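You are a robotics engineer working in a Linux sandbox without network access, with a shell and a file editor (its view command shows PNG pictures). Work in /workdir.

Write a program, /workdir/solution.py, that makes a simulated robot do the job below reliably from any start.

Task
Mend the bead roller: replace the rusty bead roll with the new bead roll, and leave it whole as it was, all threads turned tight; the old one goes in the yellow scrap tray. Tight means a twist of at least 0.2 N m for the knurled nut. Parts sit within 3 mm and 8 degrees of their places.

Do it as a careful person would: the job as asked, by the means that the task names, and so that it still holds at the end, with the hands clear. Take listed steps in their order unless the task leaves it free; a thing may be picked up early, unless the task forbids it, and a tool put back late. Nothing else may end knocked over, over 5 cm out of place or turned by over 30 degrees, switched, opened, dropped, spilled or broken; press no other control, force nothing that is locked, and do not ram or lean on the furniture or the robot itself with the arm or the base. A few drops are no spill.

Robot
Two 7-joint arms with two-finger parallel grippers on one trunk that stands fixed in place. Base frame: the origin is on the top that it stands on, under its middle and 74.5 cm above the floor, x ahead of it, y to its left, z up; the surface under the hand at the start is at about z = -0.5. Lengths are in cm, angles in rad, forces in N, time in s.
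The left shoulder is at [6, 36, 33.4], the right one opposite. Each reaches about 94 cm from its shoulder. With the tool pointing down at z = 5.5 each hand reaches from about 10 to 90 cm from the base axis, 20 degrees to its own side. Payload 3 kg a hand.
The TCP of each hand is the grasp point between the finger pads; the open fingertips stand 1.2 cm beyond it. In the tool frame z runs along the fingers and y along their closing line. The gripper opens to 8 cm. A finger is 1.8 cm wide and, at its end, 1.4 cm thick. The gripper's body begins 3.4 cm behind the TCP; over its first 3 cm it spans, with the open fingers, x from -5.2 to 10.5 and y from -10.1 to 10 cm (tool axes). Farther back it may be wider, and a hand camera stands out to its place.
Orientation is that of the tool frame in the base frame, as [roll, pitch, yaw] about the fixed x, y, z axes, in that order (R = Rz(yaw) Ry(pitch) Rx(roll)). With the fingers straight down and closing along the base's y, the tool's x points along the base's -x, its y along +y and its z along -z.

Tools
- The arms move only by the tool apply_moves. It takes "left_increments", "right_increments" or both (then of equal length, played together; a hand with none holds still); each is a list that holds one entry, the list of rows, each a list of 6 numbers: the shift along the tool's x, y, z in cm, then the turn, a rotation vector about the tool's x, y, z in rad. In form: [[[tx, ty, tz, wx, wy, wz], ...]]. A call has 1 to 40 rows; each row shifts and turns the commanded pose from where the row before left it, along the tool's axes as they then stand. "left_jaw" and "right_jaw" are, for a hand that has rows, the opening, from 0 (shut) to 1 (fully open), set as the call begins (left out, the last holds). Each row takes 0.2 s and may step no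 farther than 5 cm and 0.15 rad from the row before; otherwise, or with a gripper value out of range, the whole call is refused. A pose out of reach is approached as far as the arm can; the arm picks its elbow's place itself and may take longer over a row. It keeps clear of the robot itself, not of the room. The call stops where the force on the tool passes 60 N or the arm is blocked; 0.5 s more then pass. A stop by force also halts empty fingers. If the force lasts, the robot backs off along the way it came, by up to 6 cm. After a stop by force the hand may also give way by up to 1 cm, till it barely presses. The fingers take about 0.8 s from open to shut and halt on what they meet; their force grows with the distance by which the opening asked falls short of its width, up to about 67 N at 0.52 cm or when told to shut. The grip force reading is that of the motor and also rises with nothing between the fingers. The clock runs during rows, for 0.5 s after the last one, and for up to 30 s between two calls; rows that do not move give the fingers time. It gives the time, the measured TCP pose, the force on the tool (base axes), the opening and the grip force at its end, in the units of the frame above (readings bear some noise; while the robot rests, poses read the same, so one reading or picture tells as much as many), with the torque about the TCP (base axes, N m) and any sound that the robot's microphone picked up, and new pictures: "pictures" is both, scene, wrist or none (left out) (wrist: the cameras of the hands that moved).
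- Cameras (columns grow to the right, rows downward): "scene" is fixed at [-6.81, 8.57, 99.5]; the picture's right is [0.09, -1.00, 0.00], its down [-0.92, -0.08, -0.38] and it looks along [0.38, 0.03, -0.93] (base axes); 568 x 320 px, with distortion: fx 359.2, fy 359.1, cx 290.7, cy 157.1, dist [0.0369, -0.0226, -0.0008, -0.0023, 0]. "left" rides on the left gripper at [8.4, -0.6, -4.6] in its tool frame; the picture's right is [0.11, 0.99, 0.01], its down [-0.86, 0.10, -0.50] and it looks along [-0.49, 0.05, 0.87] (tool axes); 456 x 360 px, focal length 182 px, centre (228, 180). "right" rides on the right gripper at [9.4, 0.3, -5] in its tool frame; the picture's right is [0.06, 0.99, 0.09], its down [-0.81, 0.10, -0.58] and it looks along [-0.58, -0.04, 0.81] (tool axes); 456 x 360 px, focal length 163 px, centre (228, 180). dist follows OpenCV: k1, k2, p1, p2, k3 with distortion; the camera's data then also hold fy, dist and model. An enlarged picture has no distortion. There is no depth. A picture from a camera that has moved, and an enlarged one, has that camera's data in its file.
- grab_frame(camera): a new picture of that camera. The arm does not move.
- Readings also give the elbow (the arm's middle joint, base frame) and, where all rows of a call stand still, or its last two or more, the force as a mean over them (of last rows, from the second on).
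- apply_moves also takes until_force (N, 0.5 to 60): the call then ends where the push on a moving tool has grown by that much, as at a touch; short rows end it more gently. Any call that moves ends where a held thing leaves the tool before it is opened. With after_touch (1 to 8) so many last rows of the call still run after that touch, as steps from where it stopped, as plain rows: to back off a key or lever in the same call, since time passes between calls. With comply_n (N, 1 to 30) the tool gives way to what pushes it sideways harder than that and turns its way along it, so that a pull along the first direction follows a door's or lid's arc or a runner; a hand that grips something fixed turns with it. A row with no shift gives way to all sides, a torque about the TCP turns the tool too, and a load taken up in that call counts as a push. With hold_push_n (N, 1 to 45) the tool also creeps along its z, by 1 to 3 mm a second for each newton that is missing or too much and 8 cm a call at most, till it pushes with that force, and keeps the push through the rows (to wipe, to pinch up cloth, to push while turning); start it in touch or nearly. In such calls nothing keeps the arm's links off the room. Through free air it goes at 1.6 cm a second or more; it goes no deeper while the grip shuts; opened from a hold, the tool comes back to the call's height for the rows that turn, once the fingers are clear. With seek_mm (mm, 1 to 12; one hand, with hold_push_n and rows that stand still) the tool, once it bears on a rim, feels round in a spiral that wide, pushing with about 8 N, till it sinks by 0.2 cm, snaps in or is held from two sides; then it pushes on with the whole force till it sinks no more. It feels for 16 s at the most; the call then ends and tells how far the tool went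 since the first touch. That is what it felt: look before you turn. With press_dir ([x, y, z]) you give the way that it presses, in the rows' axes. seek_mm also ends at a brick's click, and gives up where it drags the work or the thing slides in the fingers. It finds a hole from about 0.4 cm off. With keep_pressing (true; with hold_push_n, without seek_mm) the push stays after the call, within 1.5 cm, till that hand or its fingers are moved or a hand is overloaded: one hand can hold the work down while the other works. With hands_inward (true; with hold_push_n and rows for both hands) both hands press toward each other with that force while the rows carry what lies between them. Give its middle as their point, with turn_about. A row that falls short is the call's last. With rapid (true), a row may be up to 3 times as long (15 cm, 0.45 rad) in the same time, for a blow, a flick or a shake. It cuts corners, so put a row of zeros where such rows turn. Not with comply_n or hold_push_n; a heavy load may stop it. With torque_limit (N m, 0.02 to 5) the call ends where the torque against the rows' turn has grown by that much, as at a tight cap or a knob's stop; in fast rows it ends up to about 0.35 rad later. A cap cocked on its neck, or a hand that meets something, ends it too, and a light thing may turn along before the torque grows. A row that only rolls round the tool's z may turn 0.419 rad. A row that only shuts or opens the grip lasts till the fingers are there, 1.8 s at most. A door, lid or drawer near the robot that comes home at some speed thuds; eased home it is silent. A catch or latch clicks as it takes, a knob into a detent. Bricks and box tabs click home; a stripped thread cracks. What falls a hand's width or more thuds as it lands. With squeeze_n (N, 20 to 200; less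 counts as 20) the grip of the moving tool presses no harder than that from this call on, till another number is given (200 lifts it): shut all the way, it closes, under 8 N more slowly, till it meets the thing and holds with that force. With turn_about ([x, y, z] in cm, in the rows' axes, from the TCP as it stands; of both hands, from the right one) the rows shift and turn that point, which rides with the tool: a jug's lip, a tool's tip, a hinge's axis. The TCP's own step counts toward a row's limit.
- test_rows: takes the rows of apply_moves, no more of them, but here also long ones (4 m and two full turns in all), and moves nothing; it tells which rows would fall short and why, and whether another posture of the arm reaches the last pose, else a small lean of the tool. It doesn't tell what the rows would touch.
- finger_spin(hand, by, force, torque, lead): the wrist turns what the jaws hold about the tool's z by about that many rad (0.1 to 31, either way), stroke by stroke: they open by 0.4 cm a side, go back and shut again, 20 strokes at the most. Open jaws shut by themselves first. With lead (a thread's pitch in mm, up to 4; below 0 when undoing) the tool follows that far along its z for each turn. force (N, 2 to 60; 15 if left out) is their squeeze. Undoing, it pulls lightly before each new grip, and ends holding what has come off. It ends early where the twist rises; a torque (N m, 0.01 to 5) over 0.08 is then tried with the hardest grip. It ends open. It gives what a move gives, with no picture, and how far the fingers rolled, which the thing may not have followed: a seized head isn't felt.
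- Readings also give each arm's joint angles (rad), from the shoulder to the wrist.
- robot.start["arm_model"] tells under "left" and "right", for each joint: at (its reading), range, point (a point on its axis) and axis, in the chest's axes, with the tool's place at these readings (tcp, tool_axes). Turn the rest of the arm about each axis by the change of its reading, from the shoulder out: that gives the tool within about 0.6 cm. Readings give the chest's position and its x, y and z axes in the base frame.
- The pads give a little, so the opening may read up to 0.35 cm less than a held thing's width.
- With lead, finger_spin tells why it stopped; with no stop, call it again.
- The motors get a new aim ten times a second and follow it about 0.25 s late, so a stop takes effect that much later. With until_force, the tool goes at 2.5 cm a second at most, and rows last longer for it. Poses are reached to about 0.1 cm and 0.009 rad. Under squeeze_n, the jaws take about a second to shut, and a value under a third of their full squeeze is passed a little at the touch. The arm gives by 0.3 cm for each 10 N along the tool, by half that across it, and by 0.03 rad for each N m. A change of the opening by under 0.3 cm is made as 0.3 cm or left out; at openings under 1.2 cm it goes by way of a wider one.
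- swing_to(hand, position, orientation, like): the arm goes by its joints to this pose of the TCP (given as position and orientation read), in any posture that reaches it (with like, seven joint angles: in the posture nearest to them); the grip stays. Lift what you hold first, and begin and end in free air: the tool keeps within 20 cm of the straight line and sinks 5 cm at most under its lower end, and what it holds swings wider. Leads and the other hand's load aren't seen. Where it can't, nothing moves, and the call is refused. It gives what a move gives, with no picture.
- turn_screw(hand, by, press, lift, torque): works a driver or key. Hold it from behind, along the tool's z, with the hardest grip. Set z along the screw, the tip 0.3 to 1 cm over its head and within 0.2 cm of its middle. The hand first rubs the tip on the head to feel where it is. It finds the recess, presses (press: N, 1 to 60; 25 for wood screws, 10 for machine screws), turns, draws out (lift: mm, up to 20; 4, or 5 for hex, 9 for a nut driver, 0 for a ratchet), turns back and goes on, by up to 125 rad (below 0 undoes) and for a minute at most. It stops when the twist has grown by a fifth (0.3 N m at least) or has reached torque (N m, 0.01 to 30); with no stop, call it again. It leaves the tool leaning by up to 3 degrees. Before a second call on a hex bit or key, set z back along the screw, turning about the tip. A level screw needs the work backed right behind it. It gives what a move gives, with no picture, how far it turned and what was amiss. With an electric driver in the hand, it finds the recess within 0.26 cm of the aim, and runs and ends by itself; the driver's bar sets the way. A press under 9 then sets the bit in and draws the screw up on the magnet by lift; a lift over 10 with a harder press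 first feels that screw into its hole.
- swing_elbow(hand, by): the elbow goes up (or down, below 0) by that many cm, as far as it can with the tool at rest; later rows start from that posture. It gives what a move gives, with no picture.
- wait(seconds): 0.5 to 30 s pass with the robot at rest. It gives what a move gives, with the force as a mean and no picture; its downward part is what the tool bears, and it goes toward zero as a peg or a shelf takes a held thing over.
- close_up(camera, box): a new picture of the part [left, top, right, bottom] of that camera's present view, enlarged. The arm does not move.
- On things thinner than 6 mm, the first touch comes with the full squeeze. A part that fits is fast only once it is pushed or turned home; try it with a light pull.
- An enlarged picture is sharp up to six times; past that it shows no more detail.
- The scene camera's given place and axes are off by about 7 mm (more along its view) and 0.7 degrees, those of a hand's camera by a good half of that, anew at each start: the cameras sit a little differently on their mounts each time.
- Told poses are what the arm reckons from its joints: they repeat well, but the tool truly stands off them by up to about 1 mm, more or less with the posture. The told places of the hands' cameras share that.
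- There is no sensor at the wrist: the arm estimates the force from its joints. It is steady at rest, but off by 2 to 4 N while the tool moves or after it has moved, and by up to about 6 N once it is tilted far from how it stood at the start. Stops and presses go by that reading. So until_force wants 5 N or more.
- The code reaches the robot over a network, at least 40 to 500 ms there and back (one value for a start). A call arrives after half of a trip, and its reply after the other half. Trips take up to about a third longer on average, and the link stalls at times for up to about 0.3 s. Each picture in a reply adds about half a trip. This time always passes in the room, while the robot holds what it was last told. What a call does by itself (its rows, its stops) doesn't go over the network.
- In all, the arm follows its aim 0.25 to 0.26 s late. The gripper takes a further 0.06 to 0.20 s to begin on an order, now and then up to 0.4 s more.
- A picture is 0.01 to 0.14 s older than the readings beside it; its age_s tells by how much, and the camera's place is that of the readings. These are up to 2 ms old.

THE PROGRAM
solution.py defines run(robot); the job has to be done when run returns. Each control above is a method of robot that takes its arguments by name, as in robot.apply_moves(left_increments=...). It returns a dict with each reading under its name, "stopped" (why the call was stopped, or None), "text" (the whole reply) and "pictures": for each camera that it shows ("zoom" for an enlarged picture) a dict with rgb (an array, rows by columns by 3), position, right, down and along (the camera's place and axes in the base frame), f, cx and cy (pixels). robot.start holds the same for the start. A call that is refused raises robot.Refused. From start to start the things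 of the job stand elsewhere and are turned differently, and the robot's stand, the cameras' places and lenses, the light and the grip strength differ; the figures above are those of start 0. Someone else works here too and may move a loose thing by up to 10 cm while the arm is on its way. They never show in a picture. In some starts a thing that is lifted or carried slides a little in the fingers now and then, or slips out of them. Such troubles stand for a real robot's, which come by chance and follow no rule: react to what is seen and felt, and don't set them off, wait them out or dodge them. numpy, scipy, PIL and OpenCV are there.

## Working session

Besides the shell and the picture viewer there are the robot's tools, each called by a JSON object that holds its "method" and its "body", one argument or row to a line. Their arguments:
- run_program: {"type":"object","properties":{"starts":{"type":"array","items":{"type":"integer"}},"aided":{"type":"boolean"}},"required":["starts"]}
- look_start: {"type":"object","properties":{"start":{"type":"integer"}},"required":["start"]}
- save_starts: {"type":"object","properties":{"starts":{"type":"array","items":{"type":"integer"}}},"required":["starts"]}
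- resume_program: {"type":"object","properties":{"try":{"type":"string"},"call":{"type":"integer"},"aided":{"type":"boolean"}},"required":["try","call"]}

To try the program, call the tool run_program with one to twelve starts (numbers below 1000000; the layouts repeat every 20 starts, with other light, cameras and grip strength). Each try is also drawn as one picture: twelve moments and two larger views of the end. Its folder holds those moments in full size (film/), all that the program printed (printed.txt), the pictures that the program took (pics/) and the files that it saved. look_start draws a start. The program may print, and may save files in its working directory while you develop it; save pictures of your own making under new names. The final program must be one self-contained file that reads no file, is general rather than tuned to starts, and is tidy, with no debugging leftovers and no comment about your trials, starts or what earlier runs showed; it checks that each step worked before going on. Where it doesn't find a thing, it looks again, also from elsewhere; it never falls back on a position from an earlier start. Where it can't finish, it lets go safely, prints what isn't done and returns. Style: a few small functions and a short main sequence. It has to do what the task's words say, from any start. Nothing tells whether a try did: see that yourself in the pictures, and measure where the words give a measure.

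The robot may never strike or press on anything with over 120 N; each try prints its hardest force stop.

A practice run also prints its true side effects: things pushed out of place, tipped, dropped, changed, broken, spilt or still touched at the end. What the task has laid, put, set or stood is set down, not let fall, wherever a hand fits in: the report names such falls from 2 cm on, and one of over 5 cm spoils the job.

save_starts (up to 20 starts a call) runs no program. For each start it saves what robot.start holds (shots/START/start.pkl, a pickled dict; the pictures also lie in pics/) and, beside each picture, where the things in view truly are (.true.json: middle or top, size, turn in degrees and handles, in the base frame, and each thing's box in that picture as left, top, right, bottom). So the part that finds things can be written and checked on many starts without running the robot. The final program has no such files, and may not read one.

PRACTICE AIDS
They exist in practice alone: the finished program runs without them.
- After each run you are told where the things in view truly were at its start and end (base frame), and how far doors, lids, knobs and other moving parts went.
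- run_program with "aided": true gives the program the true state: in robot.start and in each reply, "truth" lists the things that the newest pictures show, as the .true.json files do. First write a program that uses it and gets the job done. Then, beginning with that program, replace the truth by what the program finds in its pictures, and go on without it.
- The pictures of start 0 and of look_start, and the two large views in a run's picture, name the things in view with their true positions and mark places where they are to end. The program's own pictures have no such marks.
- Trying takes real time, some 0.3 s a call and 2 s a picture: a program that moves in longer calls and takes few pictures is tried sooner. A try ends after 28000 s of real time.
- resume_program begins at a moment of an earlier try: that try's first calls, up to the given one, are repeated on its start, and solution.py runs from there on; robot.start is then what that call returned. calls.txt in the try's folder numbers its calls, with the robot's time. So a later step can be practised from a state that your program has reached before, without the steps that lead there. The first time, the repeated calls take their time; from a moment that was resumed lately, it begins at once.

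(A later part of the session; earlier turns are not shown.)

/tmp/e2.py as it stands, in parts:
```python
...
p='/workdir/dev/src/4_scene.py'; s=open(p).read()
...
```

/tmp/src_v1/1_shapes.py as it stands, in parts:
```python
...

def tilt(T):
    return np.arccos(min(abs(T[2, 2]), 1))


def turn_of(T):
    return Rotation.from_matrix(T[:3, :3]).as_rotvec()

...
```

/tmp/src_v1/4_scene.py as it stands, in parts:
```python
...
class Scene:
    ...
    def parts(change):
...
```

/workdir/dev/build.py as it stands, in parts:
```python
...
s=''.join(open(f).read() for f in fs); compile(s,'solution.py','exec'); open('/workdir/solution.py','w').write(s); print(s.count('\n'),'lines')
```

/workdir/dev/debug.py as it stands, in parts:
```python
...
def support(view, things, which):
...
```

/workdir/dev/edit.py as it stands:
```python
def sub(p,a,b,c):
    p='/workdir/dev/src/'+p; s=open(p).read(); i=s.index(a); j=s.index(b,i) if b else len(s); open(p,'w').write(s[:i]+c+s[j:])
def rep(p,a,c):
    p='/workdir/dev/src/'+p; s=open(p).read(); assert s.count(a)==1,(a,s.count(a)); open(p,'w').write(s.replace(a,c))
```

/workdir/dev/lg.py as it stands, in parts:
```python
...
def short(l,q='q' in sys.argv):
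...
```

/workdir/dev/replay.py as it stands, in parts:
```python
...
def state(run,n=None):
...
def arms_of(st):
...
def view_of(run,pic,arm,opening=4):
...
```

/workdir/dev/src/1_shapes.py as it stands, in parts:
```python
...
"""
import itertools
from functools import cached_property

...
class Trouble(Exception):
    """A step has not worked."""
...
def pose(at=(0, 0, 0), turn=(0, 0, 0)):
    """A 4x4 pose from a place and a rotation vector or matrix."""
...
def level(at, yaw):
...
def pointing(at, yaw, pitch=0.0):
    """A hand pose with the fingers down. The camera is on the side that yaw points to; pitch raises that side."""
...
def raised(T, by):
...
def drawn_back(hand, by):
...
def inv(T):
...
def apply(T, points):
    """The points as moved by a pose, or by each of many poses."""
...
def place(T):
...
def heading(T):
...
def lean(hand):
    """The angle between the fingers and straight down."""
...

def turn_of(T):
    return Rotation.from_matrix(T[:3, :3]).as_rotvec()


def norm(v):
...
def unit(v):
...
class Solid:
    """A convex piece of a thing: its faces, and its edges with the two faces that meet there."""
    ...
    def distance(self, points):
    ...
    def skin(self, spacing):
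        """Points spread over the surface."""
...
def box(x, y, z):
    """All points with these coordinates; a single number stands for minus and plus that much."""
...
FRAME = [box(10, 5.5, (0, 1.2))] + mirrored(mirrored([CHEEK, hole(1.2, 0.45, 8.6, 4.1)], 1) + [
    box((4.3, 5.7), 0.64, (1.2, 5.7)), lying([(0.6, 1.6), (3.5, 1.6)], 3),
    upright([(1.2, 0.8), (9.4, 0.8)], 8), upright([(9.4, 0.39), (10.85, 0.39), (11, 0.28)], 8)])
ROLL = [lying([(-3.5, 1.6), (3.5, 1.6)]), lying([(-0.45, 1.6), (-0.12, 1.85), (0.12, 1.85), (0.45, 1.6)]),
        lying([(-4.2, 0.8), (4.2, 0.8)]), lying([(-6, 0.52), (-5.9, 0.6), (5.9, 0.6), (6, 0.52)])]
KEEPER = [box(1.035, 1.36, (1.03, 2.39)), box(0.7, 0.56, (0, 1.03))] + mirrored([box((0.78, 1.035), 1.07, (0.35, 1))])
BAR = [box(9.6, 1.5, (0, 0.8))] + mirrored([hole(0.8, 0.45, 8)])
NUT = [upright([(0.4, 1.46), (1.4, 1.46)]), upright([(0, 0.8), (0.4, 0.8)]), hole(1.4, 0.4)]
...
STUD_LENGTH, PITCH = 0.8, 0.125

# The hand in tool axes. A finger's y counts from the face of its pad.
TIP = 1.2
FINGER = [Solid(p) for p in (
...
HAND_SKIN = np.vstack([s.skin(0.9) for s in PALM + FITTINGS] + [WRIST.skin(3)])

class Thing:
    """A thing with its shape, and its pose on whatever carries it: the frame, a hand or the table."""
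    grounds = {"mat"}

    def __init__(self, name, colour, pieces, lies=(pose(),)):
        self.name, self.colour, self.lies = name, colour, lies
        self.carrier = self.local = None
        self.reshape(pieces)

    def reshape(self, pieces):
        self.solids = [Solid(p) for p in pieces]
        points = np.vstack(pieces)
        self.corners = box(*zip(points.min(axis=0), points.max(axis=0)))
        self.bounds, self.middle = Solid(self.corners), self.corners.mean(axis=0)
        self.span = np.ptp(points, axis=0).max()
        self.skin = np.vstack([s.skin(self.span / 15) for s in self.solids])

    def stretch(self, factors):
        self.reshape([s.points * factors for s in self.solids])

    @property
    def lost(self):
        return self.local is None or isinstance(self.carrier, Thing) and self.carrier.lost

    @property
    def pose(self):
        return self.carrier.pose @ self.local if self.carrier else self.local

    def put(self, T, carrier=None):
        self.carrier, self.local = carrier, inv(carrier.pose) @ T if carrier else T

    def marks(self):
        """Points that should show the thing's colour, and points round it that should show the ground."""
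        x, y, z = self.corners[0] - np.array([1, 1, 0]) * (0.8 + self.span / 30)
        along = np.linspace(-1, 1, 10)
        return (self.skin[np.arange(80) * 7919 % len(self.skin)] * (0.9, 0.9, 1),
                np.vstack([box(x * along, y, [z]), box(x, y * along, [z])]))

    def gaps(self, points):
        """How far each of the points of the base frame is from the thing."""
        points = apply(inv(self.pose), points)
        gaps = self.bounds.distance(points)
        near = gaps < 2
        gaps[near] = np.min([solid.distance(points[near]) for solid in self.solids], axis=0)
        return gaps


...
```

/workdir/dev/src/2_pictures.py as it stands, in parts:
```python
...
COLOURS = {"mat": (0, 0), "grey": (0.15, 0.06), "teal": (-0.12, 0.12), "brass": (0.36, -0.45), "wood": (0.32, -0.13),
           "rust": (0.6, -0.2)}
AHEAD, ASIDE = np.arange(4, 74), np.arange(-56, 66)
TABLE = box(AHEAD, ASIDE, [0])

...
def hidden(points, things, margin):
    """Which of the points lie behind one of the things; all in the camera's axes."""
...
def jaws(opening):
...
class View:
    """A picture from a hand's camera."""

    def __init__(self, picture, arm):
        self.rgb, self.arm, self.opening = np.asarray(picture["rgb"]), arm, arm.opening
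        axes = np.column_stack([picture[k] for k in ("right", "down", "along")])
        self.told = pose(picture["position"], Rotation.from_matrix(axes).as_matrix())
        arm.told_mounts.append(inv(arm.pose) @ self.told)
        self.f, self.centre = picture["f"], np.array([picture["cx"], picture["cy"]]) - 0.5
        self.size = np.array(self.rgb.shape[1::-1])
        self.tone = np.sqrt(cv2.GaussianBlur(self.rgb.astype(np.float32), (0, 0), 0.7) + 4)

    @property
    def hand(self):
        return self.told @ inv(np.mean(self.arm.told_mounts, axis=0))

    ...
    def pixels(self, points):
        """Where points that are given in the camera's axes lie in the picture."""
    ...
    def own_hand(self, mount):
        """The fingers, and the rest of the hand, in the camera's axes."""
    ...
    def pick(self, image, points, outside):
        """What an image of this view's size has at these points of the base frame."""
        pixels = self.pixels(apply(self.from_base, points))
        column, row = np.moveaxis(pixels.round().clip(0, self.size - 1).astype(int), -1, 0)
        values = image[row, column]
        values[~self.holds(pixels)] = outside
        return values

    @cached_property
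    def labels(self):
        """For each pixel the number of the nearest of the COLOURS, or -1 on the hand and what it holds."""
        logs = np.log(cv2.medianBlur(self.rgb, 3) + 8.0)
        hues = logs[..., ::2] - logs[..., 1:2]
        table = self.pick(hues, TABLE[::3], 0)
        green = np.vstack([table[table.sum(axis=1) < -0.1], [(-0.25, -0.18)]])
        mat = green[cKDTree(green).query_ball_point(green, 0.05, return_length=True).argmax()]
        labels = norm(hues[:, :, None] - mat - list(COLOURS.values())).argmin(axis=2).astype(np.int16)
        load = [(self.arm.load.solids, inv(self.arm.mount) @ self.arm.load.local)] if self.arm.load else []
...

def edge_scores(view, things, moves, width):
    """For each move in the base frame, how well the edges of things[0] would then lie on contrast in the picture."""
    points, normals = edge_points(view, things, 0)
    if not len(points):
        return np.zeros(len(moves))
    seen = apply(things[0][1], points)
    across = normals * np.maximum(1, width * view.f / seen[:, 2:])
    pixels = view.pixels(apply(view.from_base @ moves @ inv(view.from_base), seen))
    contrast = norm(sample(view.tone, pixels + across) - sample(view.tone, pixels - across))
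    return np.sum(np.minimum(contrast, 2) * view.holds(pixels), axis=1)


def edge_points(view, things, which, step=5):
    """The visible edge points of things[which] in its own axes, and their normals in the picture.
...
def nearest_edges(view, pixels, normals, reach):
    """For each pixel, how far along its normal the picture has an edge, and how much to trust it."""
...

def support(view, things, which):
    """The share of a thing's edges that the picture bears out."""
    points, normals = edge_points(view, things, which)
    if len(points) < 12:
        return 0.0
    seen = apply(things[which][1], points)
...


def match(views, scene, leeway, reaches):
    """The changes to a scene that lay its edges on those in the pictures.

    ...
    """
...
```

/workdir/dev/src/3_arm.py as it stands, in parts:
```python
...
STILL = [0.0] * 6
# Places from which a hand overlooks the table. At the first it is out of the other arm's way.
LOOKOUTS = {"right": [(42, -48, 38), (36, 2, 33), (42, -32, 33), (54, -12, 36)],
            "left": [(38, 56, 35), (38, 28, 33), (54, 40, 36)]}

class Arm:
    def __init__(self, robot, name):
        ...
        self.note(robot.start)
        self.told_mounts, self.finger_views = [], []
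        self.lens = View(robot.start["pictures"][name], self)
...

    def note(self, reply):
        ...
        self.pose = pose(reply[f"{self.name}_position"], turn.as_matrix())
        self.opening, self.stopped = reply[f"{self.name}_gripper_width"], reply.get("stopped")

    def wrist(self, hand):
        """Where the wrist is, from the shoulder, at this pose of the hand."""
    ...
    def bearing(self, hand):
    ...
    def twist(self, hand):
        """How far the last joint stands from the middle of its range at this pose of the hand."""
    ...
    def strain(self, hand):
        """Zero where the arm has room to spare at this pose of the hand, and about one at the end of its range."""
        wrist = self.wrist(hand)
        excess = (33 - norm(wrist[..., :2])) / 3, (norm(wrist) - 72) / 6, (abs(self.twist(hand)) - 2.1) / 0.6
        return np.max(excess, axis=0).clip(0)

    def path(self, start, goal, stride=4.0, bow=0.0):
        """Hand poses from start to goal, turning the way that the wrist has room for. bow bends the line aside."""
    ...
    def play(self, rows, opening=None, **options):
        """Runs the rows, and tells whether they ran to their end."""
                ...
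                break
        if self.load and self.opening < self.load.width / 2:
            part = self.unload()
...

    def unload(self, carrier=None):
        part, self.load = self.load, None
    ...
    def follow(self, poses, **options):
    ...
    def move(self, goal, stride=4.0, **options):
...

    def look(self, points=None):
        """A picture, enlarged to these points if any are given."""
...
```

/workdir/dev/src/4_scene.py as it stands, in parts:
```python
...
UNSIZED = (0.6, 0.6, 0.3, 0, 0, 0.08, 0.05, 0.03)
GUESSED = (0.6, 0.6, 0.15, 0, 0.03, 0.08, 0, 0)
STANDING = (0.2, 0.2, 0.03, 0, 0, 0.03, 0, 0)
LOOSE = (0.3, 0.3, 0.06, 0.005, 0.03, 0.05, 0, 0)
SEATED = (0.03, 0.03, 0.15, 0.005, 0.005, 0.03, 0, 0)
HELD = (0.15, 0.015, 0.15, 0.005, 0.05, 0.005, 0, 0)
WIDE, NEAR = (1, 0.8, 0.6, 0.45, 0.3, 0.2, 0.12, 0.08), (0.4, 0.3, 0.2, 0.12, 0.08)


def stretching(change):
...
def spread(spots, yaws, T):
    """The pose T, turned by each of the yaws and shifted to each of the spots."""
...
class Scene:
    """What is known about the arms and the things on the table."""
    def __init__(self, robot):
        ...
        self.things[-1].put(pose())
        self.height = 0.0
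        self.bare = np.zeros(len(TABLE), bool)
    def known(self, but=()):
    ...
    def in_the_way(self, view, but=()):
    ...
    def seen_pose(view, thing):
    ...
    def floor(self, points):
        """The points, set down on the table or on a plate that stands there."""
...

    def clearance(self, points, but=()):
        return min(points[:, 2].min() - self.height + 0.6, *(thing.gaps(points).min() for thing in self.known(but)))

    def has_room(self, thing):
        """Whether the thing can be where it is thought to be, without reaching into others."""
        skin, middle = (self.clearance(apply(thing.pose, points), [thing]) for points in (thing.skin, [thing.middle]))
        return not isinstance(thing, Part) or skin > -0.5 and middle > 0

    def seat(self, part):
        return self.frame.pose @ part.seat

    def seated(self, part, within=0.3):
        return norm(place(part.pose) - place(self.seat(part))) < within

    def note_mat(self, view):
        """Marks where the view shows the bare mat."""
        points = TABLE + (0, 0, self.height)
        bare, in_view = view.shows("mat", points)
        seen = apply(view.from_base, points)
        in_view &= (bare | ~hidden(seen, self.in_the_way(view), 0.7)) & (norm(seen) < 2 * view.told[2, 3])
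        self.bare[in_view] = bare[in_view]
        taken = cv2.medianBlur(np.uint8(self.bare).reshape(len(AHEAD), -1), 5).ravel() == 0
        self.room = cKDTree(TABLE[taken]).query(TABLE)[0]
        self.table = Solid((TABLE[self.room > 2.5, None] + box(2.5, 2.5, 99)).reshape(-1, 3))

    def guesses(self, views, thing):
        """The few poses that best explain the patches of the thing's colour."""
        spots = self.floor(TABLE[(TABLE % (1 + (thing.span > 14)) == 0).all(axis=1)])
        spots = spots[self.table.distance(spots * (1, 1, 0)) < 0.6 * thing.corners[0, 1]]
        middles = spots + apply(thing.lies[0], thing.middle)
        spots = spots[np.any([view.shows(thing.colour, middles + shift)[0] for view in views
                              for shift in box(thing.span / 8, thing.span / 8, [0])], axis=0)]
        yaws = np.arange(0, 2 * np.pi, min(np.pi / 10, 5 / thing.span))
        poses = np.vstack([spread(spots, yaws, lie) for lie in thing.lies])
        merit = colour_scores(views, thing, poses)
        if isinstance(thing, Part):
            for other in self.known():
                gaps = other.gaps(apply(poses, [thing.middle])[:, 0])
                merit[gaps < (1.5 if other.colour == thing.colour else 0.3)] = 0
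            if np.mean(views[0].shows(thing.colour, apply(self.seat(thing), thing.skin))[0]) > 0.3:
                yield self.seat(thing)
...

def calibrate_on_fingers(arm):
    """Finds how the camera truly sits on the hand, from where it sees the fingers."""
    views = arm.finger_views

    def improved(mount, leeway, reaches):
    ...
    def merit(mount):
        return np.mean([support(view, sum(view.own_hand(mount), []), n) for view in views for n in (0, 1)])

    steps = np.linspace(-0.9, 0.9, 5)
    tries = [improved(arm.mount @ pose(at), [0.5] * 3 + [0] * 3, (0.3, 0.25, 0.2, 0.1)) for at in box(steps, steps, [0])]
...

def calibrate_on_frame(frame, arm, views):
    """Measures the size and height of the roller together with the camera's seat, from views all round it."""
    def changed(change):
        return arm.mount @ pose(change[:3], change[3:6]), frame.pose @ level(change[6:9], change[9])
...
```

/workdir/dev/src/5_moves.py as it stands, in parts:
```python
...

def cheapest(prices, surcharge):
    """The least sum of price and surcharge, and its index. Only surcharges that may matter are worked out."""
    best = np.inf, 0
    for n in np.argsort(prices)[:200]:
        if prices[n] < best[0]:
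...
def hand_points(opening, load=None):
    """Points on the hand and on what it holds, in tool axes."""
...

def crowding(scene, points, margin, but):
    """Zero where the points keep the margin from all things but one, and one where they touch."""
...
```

View /tmp/a.png

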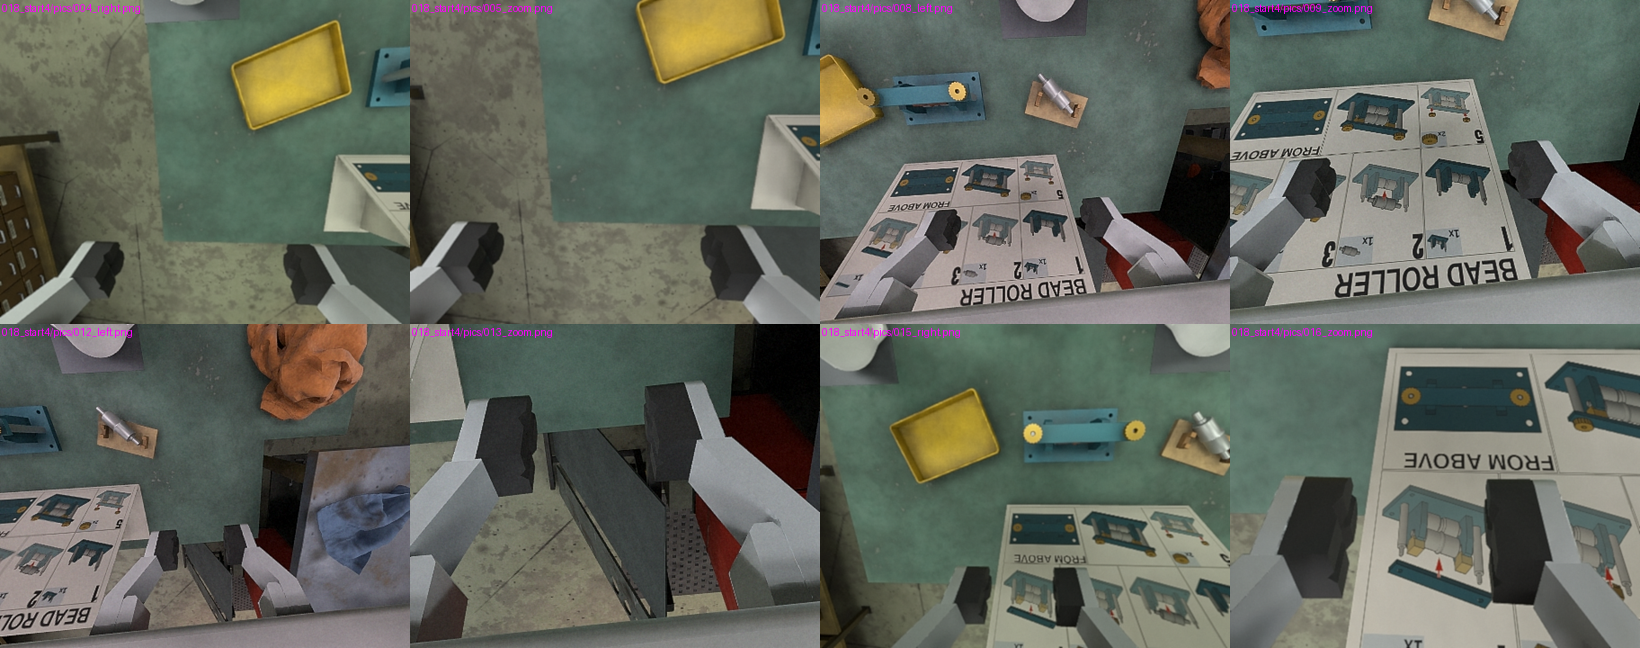

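```bash
cd /workdir
cat > dev/calib.py <<'EOF'
import sys,re; sys.path.insert(0,'/workdir/dev')
from replay import *
def finger_arms(run):
    arms=arms_of(state(run)); zs=sorted(glob.glob(f'/workdir/runs/{run}/pics/*_zoom.png'))[:4]
    ws=[float(m) for m in re.findall(r"_jaw'.* w ([0-9.]+) q",open(f'/workdir/runs/{run}/log.txt').read())[:4]]
    for a in arms: a.finger_views=[]; a.mount=a.told_mounts[0]
    for z,k,w in zip(zs,(0,1,1,0),ws): arms[k].finger_views.append(view_of(run,z.split('/')[-1][:-4],arms[k],w))
    return arms
def merit(a): return np.mean([support(v, sum(v.own_hand(a.mount), []), n) for v in a.finger_views for n in (0, 1)])
if __name__=='__main__':
  for run in sys.argv[1:]:
    for a in finger_arms(run):
        try: calibrate_on_fingers(a)
        except Trouble as t: print(t)
        d=inv(a.told_mounts[0])@a.mount; print(run,a.name,'%.2f'%merit(a),place(d),turn_of(d),[v.opening for v in a.finger_views])
EOF
python3 dev/calib.py 018_start{0,4,5,6,7,8,9,10} 014_start{1,2,3}
```

```text
018_start0 right 0.81 [ 0.311  0.115 -0.607] [0.003 0.002 0.001] [8.0, 3.0]
018_start0 left 0.79 [ 0.128 -0.069 -0.399] [ 0.002  0.001 -0.006] [8.0, 3.0]
the right camera does not show its fingers clearly
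018_start4 right 0.25 [-0.  0.  0.] [ 0.  0. -0.] [8.0, 3.04]
018_start4 left 0.82 [0.422 0.364 0.096] [-0.     0.006 -0.   ] [8.0, 2.98]
018_start5 right 0.85 [-0.373 -0.481 -0.097] [-0.     0.002 -0.002] [7.99, 3.01]
018_start5 left 0.79 [ 0.717  0.267 -0.757] [ 0.    -0.003 -0.002] [7.99, 3.05]
018_start6 right 0.83 [ 0.333 -0.25  -0.301] [0.002 0.004 0.005] [8.0, 3.0]
018_start6 left 0.83 [-0.272 -0.295 -0.222] [ 0.001 -0.005 -0.002] [8.0, 2.96]
018_start7 right 0.84 [-0.494 -0.184 -0.271] [0.003 0.001 0.005] [8.0, 2.98]
018_start7 left 0.79 [-0.228 -0.116  0.059] [-0.001 -0.001 -0.003] [8.0, 3.02]
018_start8 right 0.84 [-0.159 -0.476 -0.361] [-0.003  0.001  0.   ] [8.0, 3.01]
018_start8 left 0.82 [ 0.1   -0.093 -0.109] [ 0.001 -0.002 -0.003] [8.0, 2.98]
018_start9 right 0.82 [-0.575 -0.122  0.022] [0.002 0.006 0.001] [8.0, 3.01]
018_start9 left 0.79 [ 0.223 -0.465  0.446] [ 0.     0.007 -0.   ] [8.0, 2.98]
018_start10 right 0.87 [ 0.105 -0.428 -0.868] [ 0.003 -0.006 -0.004] [8.0, 3.01]
018_start10 left 0.81 [0.076 0.119 0.07 ] [ 0.002  0.004 -0.003] [8.0, 3.01]
014_start1 right 0.83 [-0.169 -0.182 -0.185] [ 0.002 -0.007 -0.011] [8.0, 3.05]
014_start1 left 0.82 [ 0.196 -0.018  0.283] [ 0.003 -0.006 -0.004] [8.0, 2.98]
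014_start2 right 0.84 [ 0.151 -0.301 -0.325] [0.001 0.001 0.   ] [8.01, 2.97]
014_start2 left 0.72 [ 0.024 -0.6    0.395] [ 0.001 -0.002 -0.003] [8.01, 3.02]
014_start3 right 0.83 [-0.173 -0.04   0.662] [ 0.    -0.002 -0.002] [8.0, 3.0]
014_start3 left 0.84 [0.282 0.311 0.054] [0.    0.006 0.004] [8.0, 2.98]
```

```bash
cd /workdir && python3 - <<'EOF'
import sys; sys.path.insert(0,'/workdir/dev')
from edit import *
sub('4_scene.py','    steps = np.linspace(-0.9, 0.9, 5)','\n\ndef calibrate_on_frame','''    steps = np.linspace(-1.2, 1.2, 7)
    tries = []
    for shift in sorted(box(steps, steps, 1.5 * steps), key=lambda shift: norm(shift * (1, 1, 0.7))):
        mount = improved(arm.mount @ pose(shift), [0.5] * 3 + [0] * 3, (0.3, 0.25, 0.2, 0.1))
        if merit(mount) > 0.3:
            tries.append(improved(mount, [0.5] * 3 + [0.004] * 3, (0.15, 0.1, 0.06, 0.04)))
            if merit(tries[-1]) > 0.7:
                break
    if max(map(merit, tries), default=0) < 0.5:
        raise Trouble(f"the {arm.name} camera does not show its fingers clearly")
    arm.mount = max(tries, key=merit)
''')
rep('4_scene.py','    views = arm.finger_views\n','    views = arm.finger_views = arm.finger_views[-2:]\n')
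EOF
time python3 dev/calib.py 018_start{0,4,5,6,7,8,9,10} 014_start{1,2,3} | cut -c1-52
```

```text
018_start0 right 0.82 [ 0.311  0.115 -0.606] [0.003 
018_start0 left 0.79 [ 0.128 -0.069 -0.399] [ 0.002 
018_start4 right 0.80 [0.385 0.274 1.261] [ 0.004  0
018_start4 left 0.82 [0.422 0.364 0.096] [-0.     0.
018_start5 right 0.85 [-0.373 -0.481 -0.096] [-0.   
018_start5 left 0.79 [ 0.716  0.267 -0.757] [ 0.    
018_start6 right 0.83 [ 0.332 -0.25  -0.301] [0.002 
018_start6 left 0.83 [-0.272 -0.294 -0.221] [ 0.001 
018_start7 right 0.84 [-0.494 -0.184 -0.271] [0.003 
018_start7 left 0.80 [-0.228 -0.116  0.059] [-0.001 
018_start8 right 0.84 [-0.159 -0.476 -0.361] [-0.003
018_start8 left 0.82 [ 0.1   -0.094 -0.108] [ 0.001 
018_start9 right 0.82 [-0.575 -0.122  0.022] [0.002 
018_start9 left 0.80 [ 0.222 -0.465  0.446] [ 0.    
018_start10 right 0.87 [ 0.104 -0.428 -0.868] [ 0.00
018_start10 left 0.81 [0.075 0.119 0.071] [ 0.002  0
014_start1 right 0.83 [-0.169 -0.181 -0.185] [ 0.002
014_start1 left 0.83 [ 0.196 -0.019  0.284] [ 0.003 
014_start2 right 0.84 [ 0.151 -0.301 -0.325] [0.001 
014_start2 left 0.71 [ 0.023 -0.6    0.395] [ 0.001 
014_start3 right 0.83 [-0.173 -0.04   0.662] [ 0.   
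014_start3 left 0.85 [0.283 0.311 0.054] [0.    0.00
real	0m5.159s
user	0m5.254s
sys	0m0.085s
```

```bash
cd /workdir && python3 dev/lg.py 018_start9 31 42 q | grep "\. r" | sed 's/{.*}//' ; python3 dev/lg.py 018_start8 62 76 q | grep "\. r" | sed 's/{.*}//'; cat > solution.py <<'EOF'
import numpy as np
from scipy.spatial.transform import Rotation as R
np.set_printoptions(precision=2,suppress=True)
def run(robot):
    S={'r':robot.start}
    def show(tag,r):
        S['r']=r; print(tag, r['clock'], np.array(r['right_position']), np.array(r['right_joint angles']), np.array(r['right_elbow']), r['stopped'] or '', r['text'].split('\n')[-1][:130] if 'elb' in tag or 'swing' in tag else '')
    def go(p):
        r=S['r']; d=R.from_euler('xyz',r['right_orientation']).inv().apply(np.array(p)-r['right_position']); n=int(np.linalg.norm(d)/4)+1
        show('go',robot.apply_moves(right_increments=[[[*(d/n),0,0,0]]*n]))
    def elbow(by):
        try: show('elbow',robot.swing_elbow(hand='right',by=by))
        except robot.Refused as e: print(e)
    def swing():
        r=S['r']; p=r['right_position']; q=r['right_joint angles']
        try: show('swing',robot.swing_to(hand='right',position=p,orientation=r['right_orientation'],like=[float(np.arctan2(p[1]+36,p[0]-6)),0,0,q[3],0,q[5],q[6]]))
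        except robot.Refused as e: print(e)
    show('start',robot.start); print([k for k in robot.start if 'left' not in k])
    go((35,26,26)); elbow(15); go((38,-20,28)); go((56,-44,28)); swing(); elbow(15)
    go((38,-20,28)); go((35,20,18)); elbow(15); go((38,-25,15)); go((38,-25,3)); go((38,-25,15)); go((22,0,15)); elbow(15); swing()
    r=robot.test_rows(right_increments=[[[0,0,-4,0,0,0],[80,0,0,0,0,0]]]); print({k:v for k,v in r.items()})
    r=robot.test_rows(right_increments=[[[0,0,-4,0,0,0]]]); print({k:v for k,v in r.items()})
EOF
```

```text
 55.5 31 . r 10  [35.59 26.33 11.54] F [1.9 2.1 -0.8] Mz 0.21 w 2.88 q [0.52 0.87 0.75 1.6 -0.7 0.95 -2.52] 
 59.0 32 . r 11  [35.46 26.27 11.55] F [1.5 -0.3 0.] Mz 0.29 w 4.06 q [1.08 0.69 0.06 1.64 -0.05 0.81 1.15] 
 62.5 33 . r 10  [35.61 26.31 11.6] F [3. 3.1 -1.5] Mz 0.11 w 2.82 q [0.53 0.86 0.73 1.6 -0.67 0.94 -2.3] 
 65.5 34 . r 11  [35.5 26.25 11.63] F [1.4 -1.6 -1.9] Mz 0.2 w 4.1 q [1.06 0.69 0.07 1.64 -0.06 0.82 1.15] 
 68.9 35 . r 10  [35.56 26.29 11.71] F [2. 1.5 -1.6] Mz 0.11 w 2.82 q [0.53 0.86 0.74 1.6 -0.68 0.95 -2.29] 
 71.8 36 . r 10  [35.51 26.27 11.7] F [0.6 0.5 -0.1] Mz 0.18 w 4.1 q [1.06 0.69 0.08 1.64 -0.07 0.81 1.15] 
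 75.1 37 . r 10  [35.6 26.31 11.81] F [4.4 3.4 -2.3] Mz 0.17 w 2.82 q [0.53 0.86 0.74 1.6 -0.68 0.95 -2.29] 
 78.0 38 . r 10  [35.47 26.27 11.89] F [0.1 -0.7 1.] Mz 0.08 w 4.1 q [1.06 0.68 0.08 1.64 -0.08 0.82 1.16] 
 81.5 39 . r 10  [35.58 26.31 11.93] F [3.9 3.4 -2.] Mz 0.12 w 2.82 q [0.54 0.85 0.73 1.6 -0.67 0.95 -2.3] 
 84.6 40 . r 11  [35.5 26.3 11.95] F [-0.1 -0.6 -1.5] Mz 0.15 w 4.1 q [1.07 0.68 0.07 1.64 -0.06 0.81 1.15] 
 87.9 41 . r 10  [35.55 26.28 11.96] F [4. 3.6 -1.9] Mz 0.06 w 2.82 q [0.53 0.85 0.74 1.6 -0.67 0.95 -2.29] 
 88.7 42 . r 1 [35.55 26.28 11.96] F [5.1 6. -8.] Mz 0.08 w 2.82 q [0.53 0.85 0.74 1.6 -0.67 0.95 -2.29] 
 125.0 63 . r 4  [15.94 8.74 14.42] F [0.5 1.5 0.6] Mz 0.09 w 4.03 q [-0.41 -0.39 1.83 2.5 0.66 0.65 1.03] 
 127.7 66 . r 8  [15.91 8.76 11.32] F [-0.2 0.5 0.] Mz 0.26 w 4.03 q [-0.56 -0.44 2. 2.49 0.77 0.59 0.95] 
 130.6 67 . r 10  [15.92 8.74 11.39] F [0. 4.7 0.6] Mz 0.3 w 2.79 q [-1.23 -0.19 2.62 2.54 0.22 0.45 -2.44] 
 133.4 68 . r 10  [15.94 8.75 11.47] F [0.2 1.5 0.3] Mz 0.14 w 3.99 q [-0.5 -0.5 1.95 2.48 0.85 0.64 0.53] 
 136.6 69 . r 10  [15.92 8.78 11.52] F [1.6 1.4 0.] Mz 0.07 w 2.82 q [-1.13 -0.2 2.52 2.53 0.26 0.46 -2.85] 
 139.4 70 . r 10  [15.84 8.73 11.51] F [-0.1 1.4 -0.1] Mz 0.16 w 4.02 q [-0.5 -0.5 1.95 2.48 0.83 0.63 0.53] 
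 142.6 71 . r 10  [15.93 8.77 11.59] F [3.3 4.2 -0.1] Mz 0.14 w 2.82 q [-1.15 -0.19 2.54 2.54 0.24 0.46 -2.85] 
 145.5 72 . r 11  [15.88 8.74 11.61] F [0.5 0.6 -0.3] Mz 0.15 w 4.02 q [-0.49 -0.5 1.94 2.48 0.84 0.64 0.52] 
 148.7 73 . r 10  [15.89 8.79 11.67] F [0.1 0.9 0.6] Mz 0.09 w 2.82 q [-1.14 -0.19 2.53 2.53 0.24 0.47 -2.84] 
 151.5 74 . r 10  [15.91 8.76 11.69] F [0.6 1.4 0.5] Mz 0.2 w 4.02 q [-0.5 -0.49 1.94 2.48 0.83 0.64 0.52] 
 154.7 75 . r 10  [15.87 8.75 11.75] F [0. 0.1 -0.7] Mz 0.12 w 2.81 q [-1.1 -0.19 2.49 2.54 0.25 0.47 -2.85] 
 157.7 76 . r 11  [15.9 8.8 11.77] F [0.7 0.8 0.7] Mz 0.2 w 4.01 q [-0.49 -0.49 1.94 2.48 0.82 0.64 0.54] 
```

{"method": "resume_program", "body": {
  "try": "018_start9",
  "call": 113
}}

```text
start 9: the program ran to its end; ended at 276 s after 17 calls; force stops 1, the hardest at 185 N; side effects: none; picture: runs/019_start9/film.png
truly, at the start (base frame, cm): bead roller frame middle [37.5, 18.6, 5.2], turned -76.0 degrees; new bead roll middle [32.0, 41.4, 2.7], turned 21.0 degrees; bridge bar middle [37.5, 18.6, 9.5], turned -76.0 degrees; bearing keeper middle [36.3, 23.4, 7.8], turned -76.0 degrees; bearing keeper middle [38.8, 13.8, 7.8], turned -76.0 degrees; knurled nut middle [35.6, 26.3, 10.6], turned -76.0 degrees; knurled nut middle [39.5, 10.9, 10.6], turned 177.0 degrees; rusty bead roll middle [37.5, 18.6, 5.9], turned -76.0 degrees; roll rest middle [32.0, 41.4, 1.5], turned -123.0 degrees; bead roller leaflet middle [59.2, 10.1, 13.0], turned -91.0 degrees
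truly, at the end (base frame, cm): bead roller frame middle [37.5, 18.6, 5.2], turned -76.0 degrees; new bead roll middle [32.0, 41.4, 2.7], turned 21.0 degrees; bridge bar middle [37.5, 18.6, 9.5], turned -76.0 degrees; bearing keeper middle [36.3, 23.4, 7.8], turned -76.0 degrees; bearing keeper middle [38.7, 13.8, 7.8], turned -76.0 degrees; knurled nut middle [14.9, 15.0, 0.4], turned 154.0 degrees; knurled nut middle [44.9, -26.9, 0.4], turned -87.0 degrees; rusty bead roll middle [37.4, 18.6, 5.9], turned -76.0 degrees; scrap tray middle [29.2, -20.1, 1.1], turned -91.0 degrees; roll rest middle [32.0, 41.4, 1.5], turned -123.0 degrees; bead roller leaflet middle [59.2, 10.1, 13.0], turned -91.0 degrees; orange t-shirt middle [21.6, 80.8, 3.8], its own corners (two of the hem, then the upper outer ends) [[10.6, 80.8, 0.4], [23.3, 82.0, -0.2], [12.0, 70.4, 0.8], [13.8, 87.5, -0.2]], the middle of its top edge [33.5, 78.8, 0.2], 13% lying open
s', 'taken', 'pictures', 'arm_model']
go 241.8 [35.07 26.1  26.07] [-1.18 -0.85  1.99  1.53  0.79  1.29 -1.11] [ 2.99 -9.22 51.81]  
elbow 243.7 [35.02 26.1  26.06] [-1.7  -0.51  2.76  1.58  0.21  1.09 -0.81] [ 11.8  -14.41  57.18]  chest axes: [[1.0, 0.0, 0.0], [0.0, 1.0, 0.0], [0.0, 0.0, 1.0]]
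go 247.6 [ 37.95 -20.06  27.95] [-1.87  0.74  2.35  2.71 -0.58  1.08 -0.91] [  6.69 -53.99  60.69]  
go 249.8 [ 56.   -43.98  28.06] [-1.76  0.61  1.72  2.24 -0.68  1.12 -1.49] [ 10.88 -54.41  59.9 ]  
swing 255.2 [ 55.97 -44.02  28.  ] [ 0.2  -0.06 -0.36  2.28 -0.02  0.93 -1.97] [ 12.19 -37.7   65.41]  chest axes: [[1.0, 0.0, 0.0], [0.0, 1.0, 0.0], [0.0, 0.0, 1.0]]
elbow 256.1 [ 56.   -43.98  28.05] [ 0.2  -0.06 -0.36  2.28 -0.02  0.93 -1.97] [ 12.19 -37.7   65.41]  chest axes: [[1.0, 0.0, 0.0], [0.0, 1.0, 0.0], [0.0, 0.0, 1.0]]
go 258.4 [ 37.8  -20.07  27.96] [ 0.47 -0.54 -0.    2.74  0.    0.94 -1.37] [ -2.08 -40.1   64.78]  
go 262.0 [35.17 19.94 18.21] [ 0.79  0.44  0.32  1.89 -0.17  0.83 -0.63] [ 18.6  -19.51  58.61]  
elbow 263.0 [35.17 19.94 18.2 ] [ 0.79  0.44  0.32  1.89 -0.17  0.83 -0.63] [ 18.6  -19.51  58.61]  chest axes: [[1.0, 0.0, 0.0], [0.0, 1.0, 0.0], [0.0, 0.0, 1.0]]
go 266.8 [ 37.95 -24.84  14.97] [ 0.32 -0.25  0.01  2.92  0.02  0.48 -1.51] [  6.11 -35.8   66.09]  
go 268.3 [ 38.03 -24.93   3.73] [ 0.32  0.22  0.02  2.87  0.03  0.05 -1.53] [ 20.2  -31.09  62.4 ] stopped in row 3 (right hand): the force on the tool passed its limit at 185 N (the readings are from after the stop); the commanded pose is now the measured one 
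go 269.6 [ 37.96 -25.01  14.88] [ 0.31 -0.25  0.02  2.92  0.02  0.48 -1.52] [  6.19 -35.79  66.1 ]  
go 272.6 [22.07 -0.18 15.06] [ 0.67 -0.11  0.5   2.75  0.13  0.5  -0.78] [  6.4  -30.7   65.61]  
elbow 273.6 [22.07 -0.17 15.07] [ 0.67 -0.11  0.5   2.75  0.13  0.5  -0.78] [  6.4  -30.7   65.61]  stops so far: 1, the hardest at 185 N
swing 275.3 [22.13 -0.23 15.1 ] [ 1.13 -0.1   0.01  2.75  0.02  0.5  -0.7 ] [  8.01 -31.5   65.71]  stops so far: 1, the hardest at 185 N
{'stopped': None, 'text': "right hand would fall short: row 2 (row 2: the arm would meet the robot's body; short by 52.1 cm and 0.0 rad; another posture of the arm reaches the last pose)", 'right hand would fall short': "row 2 (row 2: the arm would meet the robot's body; short by 52.1 cm and 0.0 rad; another posture of the arm reaches the last pose)", 'pictures': {}}
{'stopped': None, 'text': 'every row is in reach', 'every row is in reach': '', 'pictures': {}}
```

```bash
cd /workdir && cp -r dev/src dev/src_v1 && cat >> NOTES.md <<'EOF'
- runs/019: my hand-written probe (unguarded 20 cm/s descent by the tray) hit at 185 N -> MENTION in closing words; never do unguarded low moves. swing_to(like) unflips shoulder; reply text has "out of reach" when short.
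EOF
cat > /tmp/e3.py <<'EOF'
import sys; sys.path.insert(0,'/workdir/dev')
from edit import *
sub('1_shapes.py','class Thing:',None,'''class Thing:
    """A thing with its shape, and its pose on whatever carries it: the frame, a hand or the table.

    tilts: the turns, from upright, in which it may come to lie.
    """
    grounds = {"mat", "known"}

    def __init__(self, name, colour, pieces, tilts=()):
        self.name, self.colour = name, colour
        self.carrier = self.local = None
        self.reshape(pieces)
        self.lies = [self.resting(pose(turn=turn)) for turn in ((0, 0, 0), *tilts)]

    def reshape(self, pieces):
        self.solids, self.points = [Solid(p) for p in pieces], np.vstack(pieces)
        self.corners = box(*zip(self.points.min(axis=0), self.points.max(axis=0)))
        self.bounds, self.middle = Solid(self.corners), self.corners.mean(axis=0)
        self.span = np.ptp(self.points, axis=0).max()
        self.small = self.span < 5
        self.skin = np.vstack([s.skin(self.span / 15) for s in self.solids])

    def stretch(self, factors):
        self.reshape([s.points * factors for s in self.solids])

    def resting(self, T):
        """The pose that is turned like T, with the thing's middle over the origin and its lowest point at zero."""
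        return pose(-np.append(apply(T, self.middle)[:2], apply(T, self.points)[:, 2].min())) @ T

    @property
    def lost(self):
        return self.local is None or isinstance(self.carrier, Thing) and self.carrier.lost

    @property
    def pose(self):
        return self.carrier.pose @ self.local if self.carrier else self.local

    def put(self, T, carrier=None):
        self.carrier, self.local = carrier, inv(carrier.pose) @ T if carrier else T

    def marks(self):
        """Points that should show the thing's colour, and points round it that should show the ground."""
        x, y, z = self.corners[0] - np.array([1, 1, 0]) * (0.8 + self.span / 30)
        along = np.linspace(-1, 1, 10)
        return (self.skin[np.arange(80) * 7919 % len(self.skin)] * (0.9, 0.9, 1),
                np.vstack([box(x * along, y, [z]), box(x, y * along, [z])]))

    def gaps(self, points):
        """How far each of the points of the base frame is from the thing."""
        points = apply(inv(self.pose), points)
        gaps = self.bounds.distance(points)
        near = gaps < 3
        gaps[near] = np.min([solid.distance(points[near]) for solid in self.solids], axis=0)
        return gaps


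class Leaflet(Thing):
    def marks(self):
        """It hides the ground behind it, so it is told by its front edge alone."""
        along = np.linspace(-20, 20, 20)
        return box(along, (1.2, 2), [1]), np.vstack([box(along, [-2], [0]), box((-25, -23, 23, 25), (0, 1, 2), [0])])

    def resting(self, T):
        return T


class Part(Thing):
    """A thing that has a seat on the frame.

    depth: how far it slides down into the seat. width: what the jaws span. grips: hand poses in its own axes.
    turns: the turns that leave it looking the same.
    """
    grounds = {"mat", "known", "wood", "brass", "teal"}

    def __init__(self, name, colour, pieces, seat, depth, width, grips, tilts, turns=(pose(),)):
        super().__init__(name, colour, pieces, tilts)
        self.seat, self.depth, self.width, self.grips, self.turns = pose(seat), depth, width, grips, turns
        self.squeeze = 30 if self.small else 45


def make_parts(size):
    """The nuts, the bar, the keepers and the rolls of a roller of this size."""
    def sized(pieces, seat, depth, width):
        return [p * size for p in pieces], np.multiply(seat, size), depth * size, width * size

    def from_above(tip_height):
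        return [pointing((0, 0, tip_height + TIP), yaw) for yaw in (0, np.pi)]

    spins = [level((0, 0, 0), yaw) for yaw in np.arange(12) * np.pi / 6]
    rolls = [spin @ pose(turn=(a, 0, 0)) for spin in spins[::6] for a in np.arange(40) * np.pi / 20]
    on_barrel = [pointing((x * size, 0, 0), 0, pitch) @ pose((0, 0, -PAD))
                 for x in (1.65, -1.65, 2.5, -2.5) for pitch in (0, 0.15, 0.3, 0.45, 0.6)]
    leaning = [(0, pitch, 0) for pitch in (0.15, 0.35, 0.6)]
    toppled = [(0, np.pi / 2, 0), (0, np.pi, 0)]
    on_a_side = [(roll, 0, 0) for roll in (np.pi / 2, 1.17, 0.6)]
    nuts = [Part("knurled nut", "brass", *sized(NUT, (x, 0, 10.2), STUD_LENGTH, 2.9), from_above(0.35)[:1], toppled,
                 spins) for x in (8, -8)]
    bar = Part("bridge bar", "teal", *sized(BAR, (0, 0, 9.4), 1.6, 3), from_above(0.2), leaning + on_a_side[:1])
    keepers = [Part("keeper", "brass", *sized(KEEPER, (x, 0, 7), 1, 2.8), from_above(size + 0.35), toppled + on_a_side)
               for x in (5, -5)]
    old, new = (Part(name, colour, *sized(ROLL, (0, 0, 6.3), 2.5, 3.2), on_barrel, leaning, rolls)
                for name, colour in (("rusty roll", "rust"), ("new roll", "grey")))
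    return nuts, bar, keepers, old, new
''')
rep('1_shapes.py','''A finger's y counts from the face of its pad.
TIP = 1.2''','''A finger's y counts from the face of its pad.
PAD, TIP = 0.28, 1.2''')
rep('1_shapes.py','''def turn_of(T):''','''def tilt(T):
    """The angle between a thing's own z and straight up."""
    return np.pi - lean(T)


def turn_of(T):''')

# ---- pictures
rep('2_pictures.py','''AHEAD, ASIDE''','''LABELS = [*COLOURS, "known", "unseen"]
AHEAD, ASIDE''') if False else None
rep('2_pictures.py','''           "rust": (0.6, -0.2)}
''','''           "rust": (0.6, -0.2)}
LABELS = [*COLOURS, "known", "unseen"]
''')
rep('2_pictures.py','''    """A picture from a hand's camera."""
''','''    """A picture from a hand's camera. Its colours are read from itself, its edges from its zoom."""
''')
rep('2_pictures.py','''0.7) + 4)

    @property
    def hand''','''0.7) + 4)
        self.zoom = self

    @property
    def hand''')
sub('2_pictures.py','    @cached_property\n    def labels','def edge_scores','''    def painted(self, labels, things, label):
        """The labels, with that one over the things, which are given in the camera's axes."""
        labels, value = labels.copy(), LABELS.index(label)
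        for solids, T in things:
            for solid in solids:
                points = apply(T, np.vstack([solid.starts + t * solid.spans for t in np.linspace(0, 1, 12)]))
                if (points[:, 2] > 0.5).any():
                    rim = cv2.convexHull(self.pixels(points[points[:, 2] > 0.5]).astype(np.int32))
                    cv2.polylines(cv2.fillConvexPoly(labels, rim, value), [rim], True, value, 5)
        return labels

    @cached_property
    def labels(self):
        """For each pixel the number of the nearest of the COLOURS. The hand and what it holds are left out."""
        logs = np.log(cv2.medianBlur(self.rgb, 3) + 8.0)
        hues = logs[..., ::2] - logs[..., 1:2]
        table = self.pick(hues, TABLE[::3], 0)
        green = np.vstack([table[table.sum(axis=1) < -0.1], [(-0.25, -0.18)]])
        mat = green[cKDTree(green).query_ball_point(green, 0.05, return_length=True).argmax()]
        labels = norm(hues[:, :, None] - mat - list(COLOURS.values())).argmin(axis=2).astype(np.uint8)
        load = [(self.arm.load.solids, inv(self.arm.mount) @ self.arm.load.local)] if self.arm.load else []
        return self.painted(labels, itertools.chain(load, *self.own_hand(self.arm.mount)), "unseen")

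    def shows(self, colours, points, labels=None):
        """Which of the points of the base frame have one of these colours, and which have any."""
        found = self.pick(self.labels if labels is None else labels, points, LABELS.index("unseen"))
        return np.isin(LABELS, list(colours))[found], found < len(COLOURS)


def colour_scores(labels, thing, poses):
    """For each pose, how well the thing would cover a patch of its colour that ends at its foot, in these views."""
    inner, around = (apply(poses, points) for points in thing.marks())
    coloured, in_view = np.sum([view.shows([thing.colour], inner, labels[view]) for view in labels], axis=(0, 3))
    ground = np.any([view.shows(thing.grounds - {thing.colour}, around, labels[view])[0] for view in labels], axis=0)
    return coloured / np.maximum(in_view + 10, 60) * ground.mean(axis=1) ** 2


def colour_votes(view, colour, points, things):
    """For each of the points in plain view, whether it has the colour. Points and things are in the camera's axes."""
    coloured, in_view = view.shows([colour], apply(inv(view.from_base), points[~hidden(points, things, 0)]))
    return coloured[in_view]


''')
sub('2_pictures.py','def support(','def match(','''def edge_votes(view, things, which):
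    """For each point on a thing's edges, how far the picture bears it out, from zero to one."""
    points, normals = edge_points(view, things, which)
    if not len(points):
        return []
    seen = apply(things[which][1], points)
    slack = max(1.0, 0.05 * view.f / np.median(seen[:, 2]))
    gaps, trust = nearest_edges(view, view.pixels(seen), normals, 3 * slack)
    return (abs(gaps) < slack) * np.minimum(2 * trust, 1)


def share(votes, if_none):
    votes = np.concatenate(votes)
    return (votes.sum() + 3 * if_none) / (len(votes) + 3)


''')

# ---- arms
rep('3_arm.py','self.told_mounts, self.finger_views = [], []','self.told_mounts, self.finger_views, self.beyond_reach = [], [], []')
rep('3_arm.py','''        self.opening, self.stopped = reply[f"{self.name}_gripper_width"], reply.get("stopped")
''','''        self.opening, self.joints = reply[f"{self.name}_gripper_width"], reply[f"{self.name}_joint angles"]
        self.stopped = reply.get("stopped") or ""
''')
sub('3_arm.py','        excess = (33','    def path','''        excess = [(33 - norm(wrist[..., :2])) / 3, (norm(wrist) - 72) / 6, (-self.side * wrist[..., 1] - 66) / 4,
                  (abs(self.twist(hand)) + lean(hand) - 2.1) / 0.6]
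        excess += [2 - norm(wrist - self.wrist(missed)) / 2 for missed in self.beyond_reach]
        return np.max(excess, axis=0).clip(0)

''')
sub('3_arm.py','        if self.load and self.opening <','    def unload','''        if self.load and (self.opening < 0.4 or "left the tool" in self.stopped):
            part = self.unload()
            part.put(None)
            raise Trouble(f"the {part.name} slipped out of the fingers")
        return not self.stopped

''')
rep('3_arm.py','''    def look(self''','''    def rise_to(self, height):
        if self.pose[2, 3] < height - 0.5:
            self.move(raised(self.pose, height - self.pose[2, 3]))

    def unwind(self):
        """If the shoulder has wound itself up, swings it back to its plain posture, high over the table."""
        if abs(self.joints[2]) > 1.5:
            here = self.pose
            self.rise_to(34)
            plain = [float(self.bearing(self.pose)), 0, 0, self.joints[3], 0, 1, self.joints[6]]
            with contextlib.suppress(self.robot.Refused):
                self.note(self.robot.swing_to(
                    hand=self.name, position=place(self.pose).tolist(), like=plain,
                    orientation=Rotation.from_matrix(self.pose[:3, :3]).as_euler("xyz").tolist()))
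            self.move(here)

    def look(self''')
rep('1_shapes.py','import itertools\n','import contextlib\nimport itertools\n')

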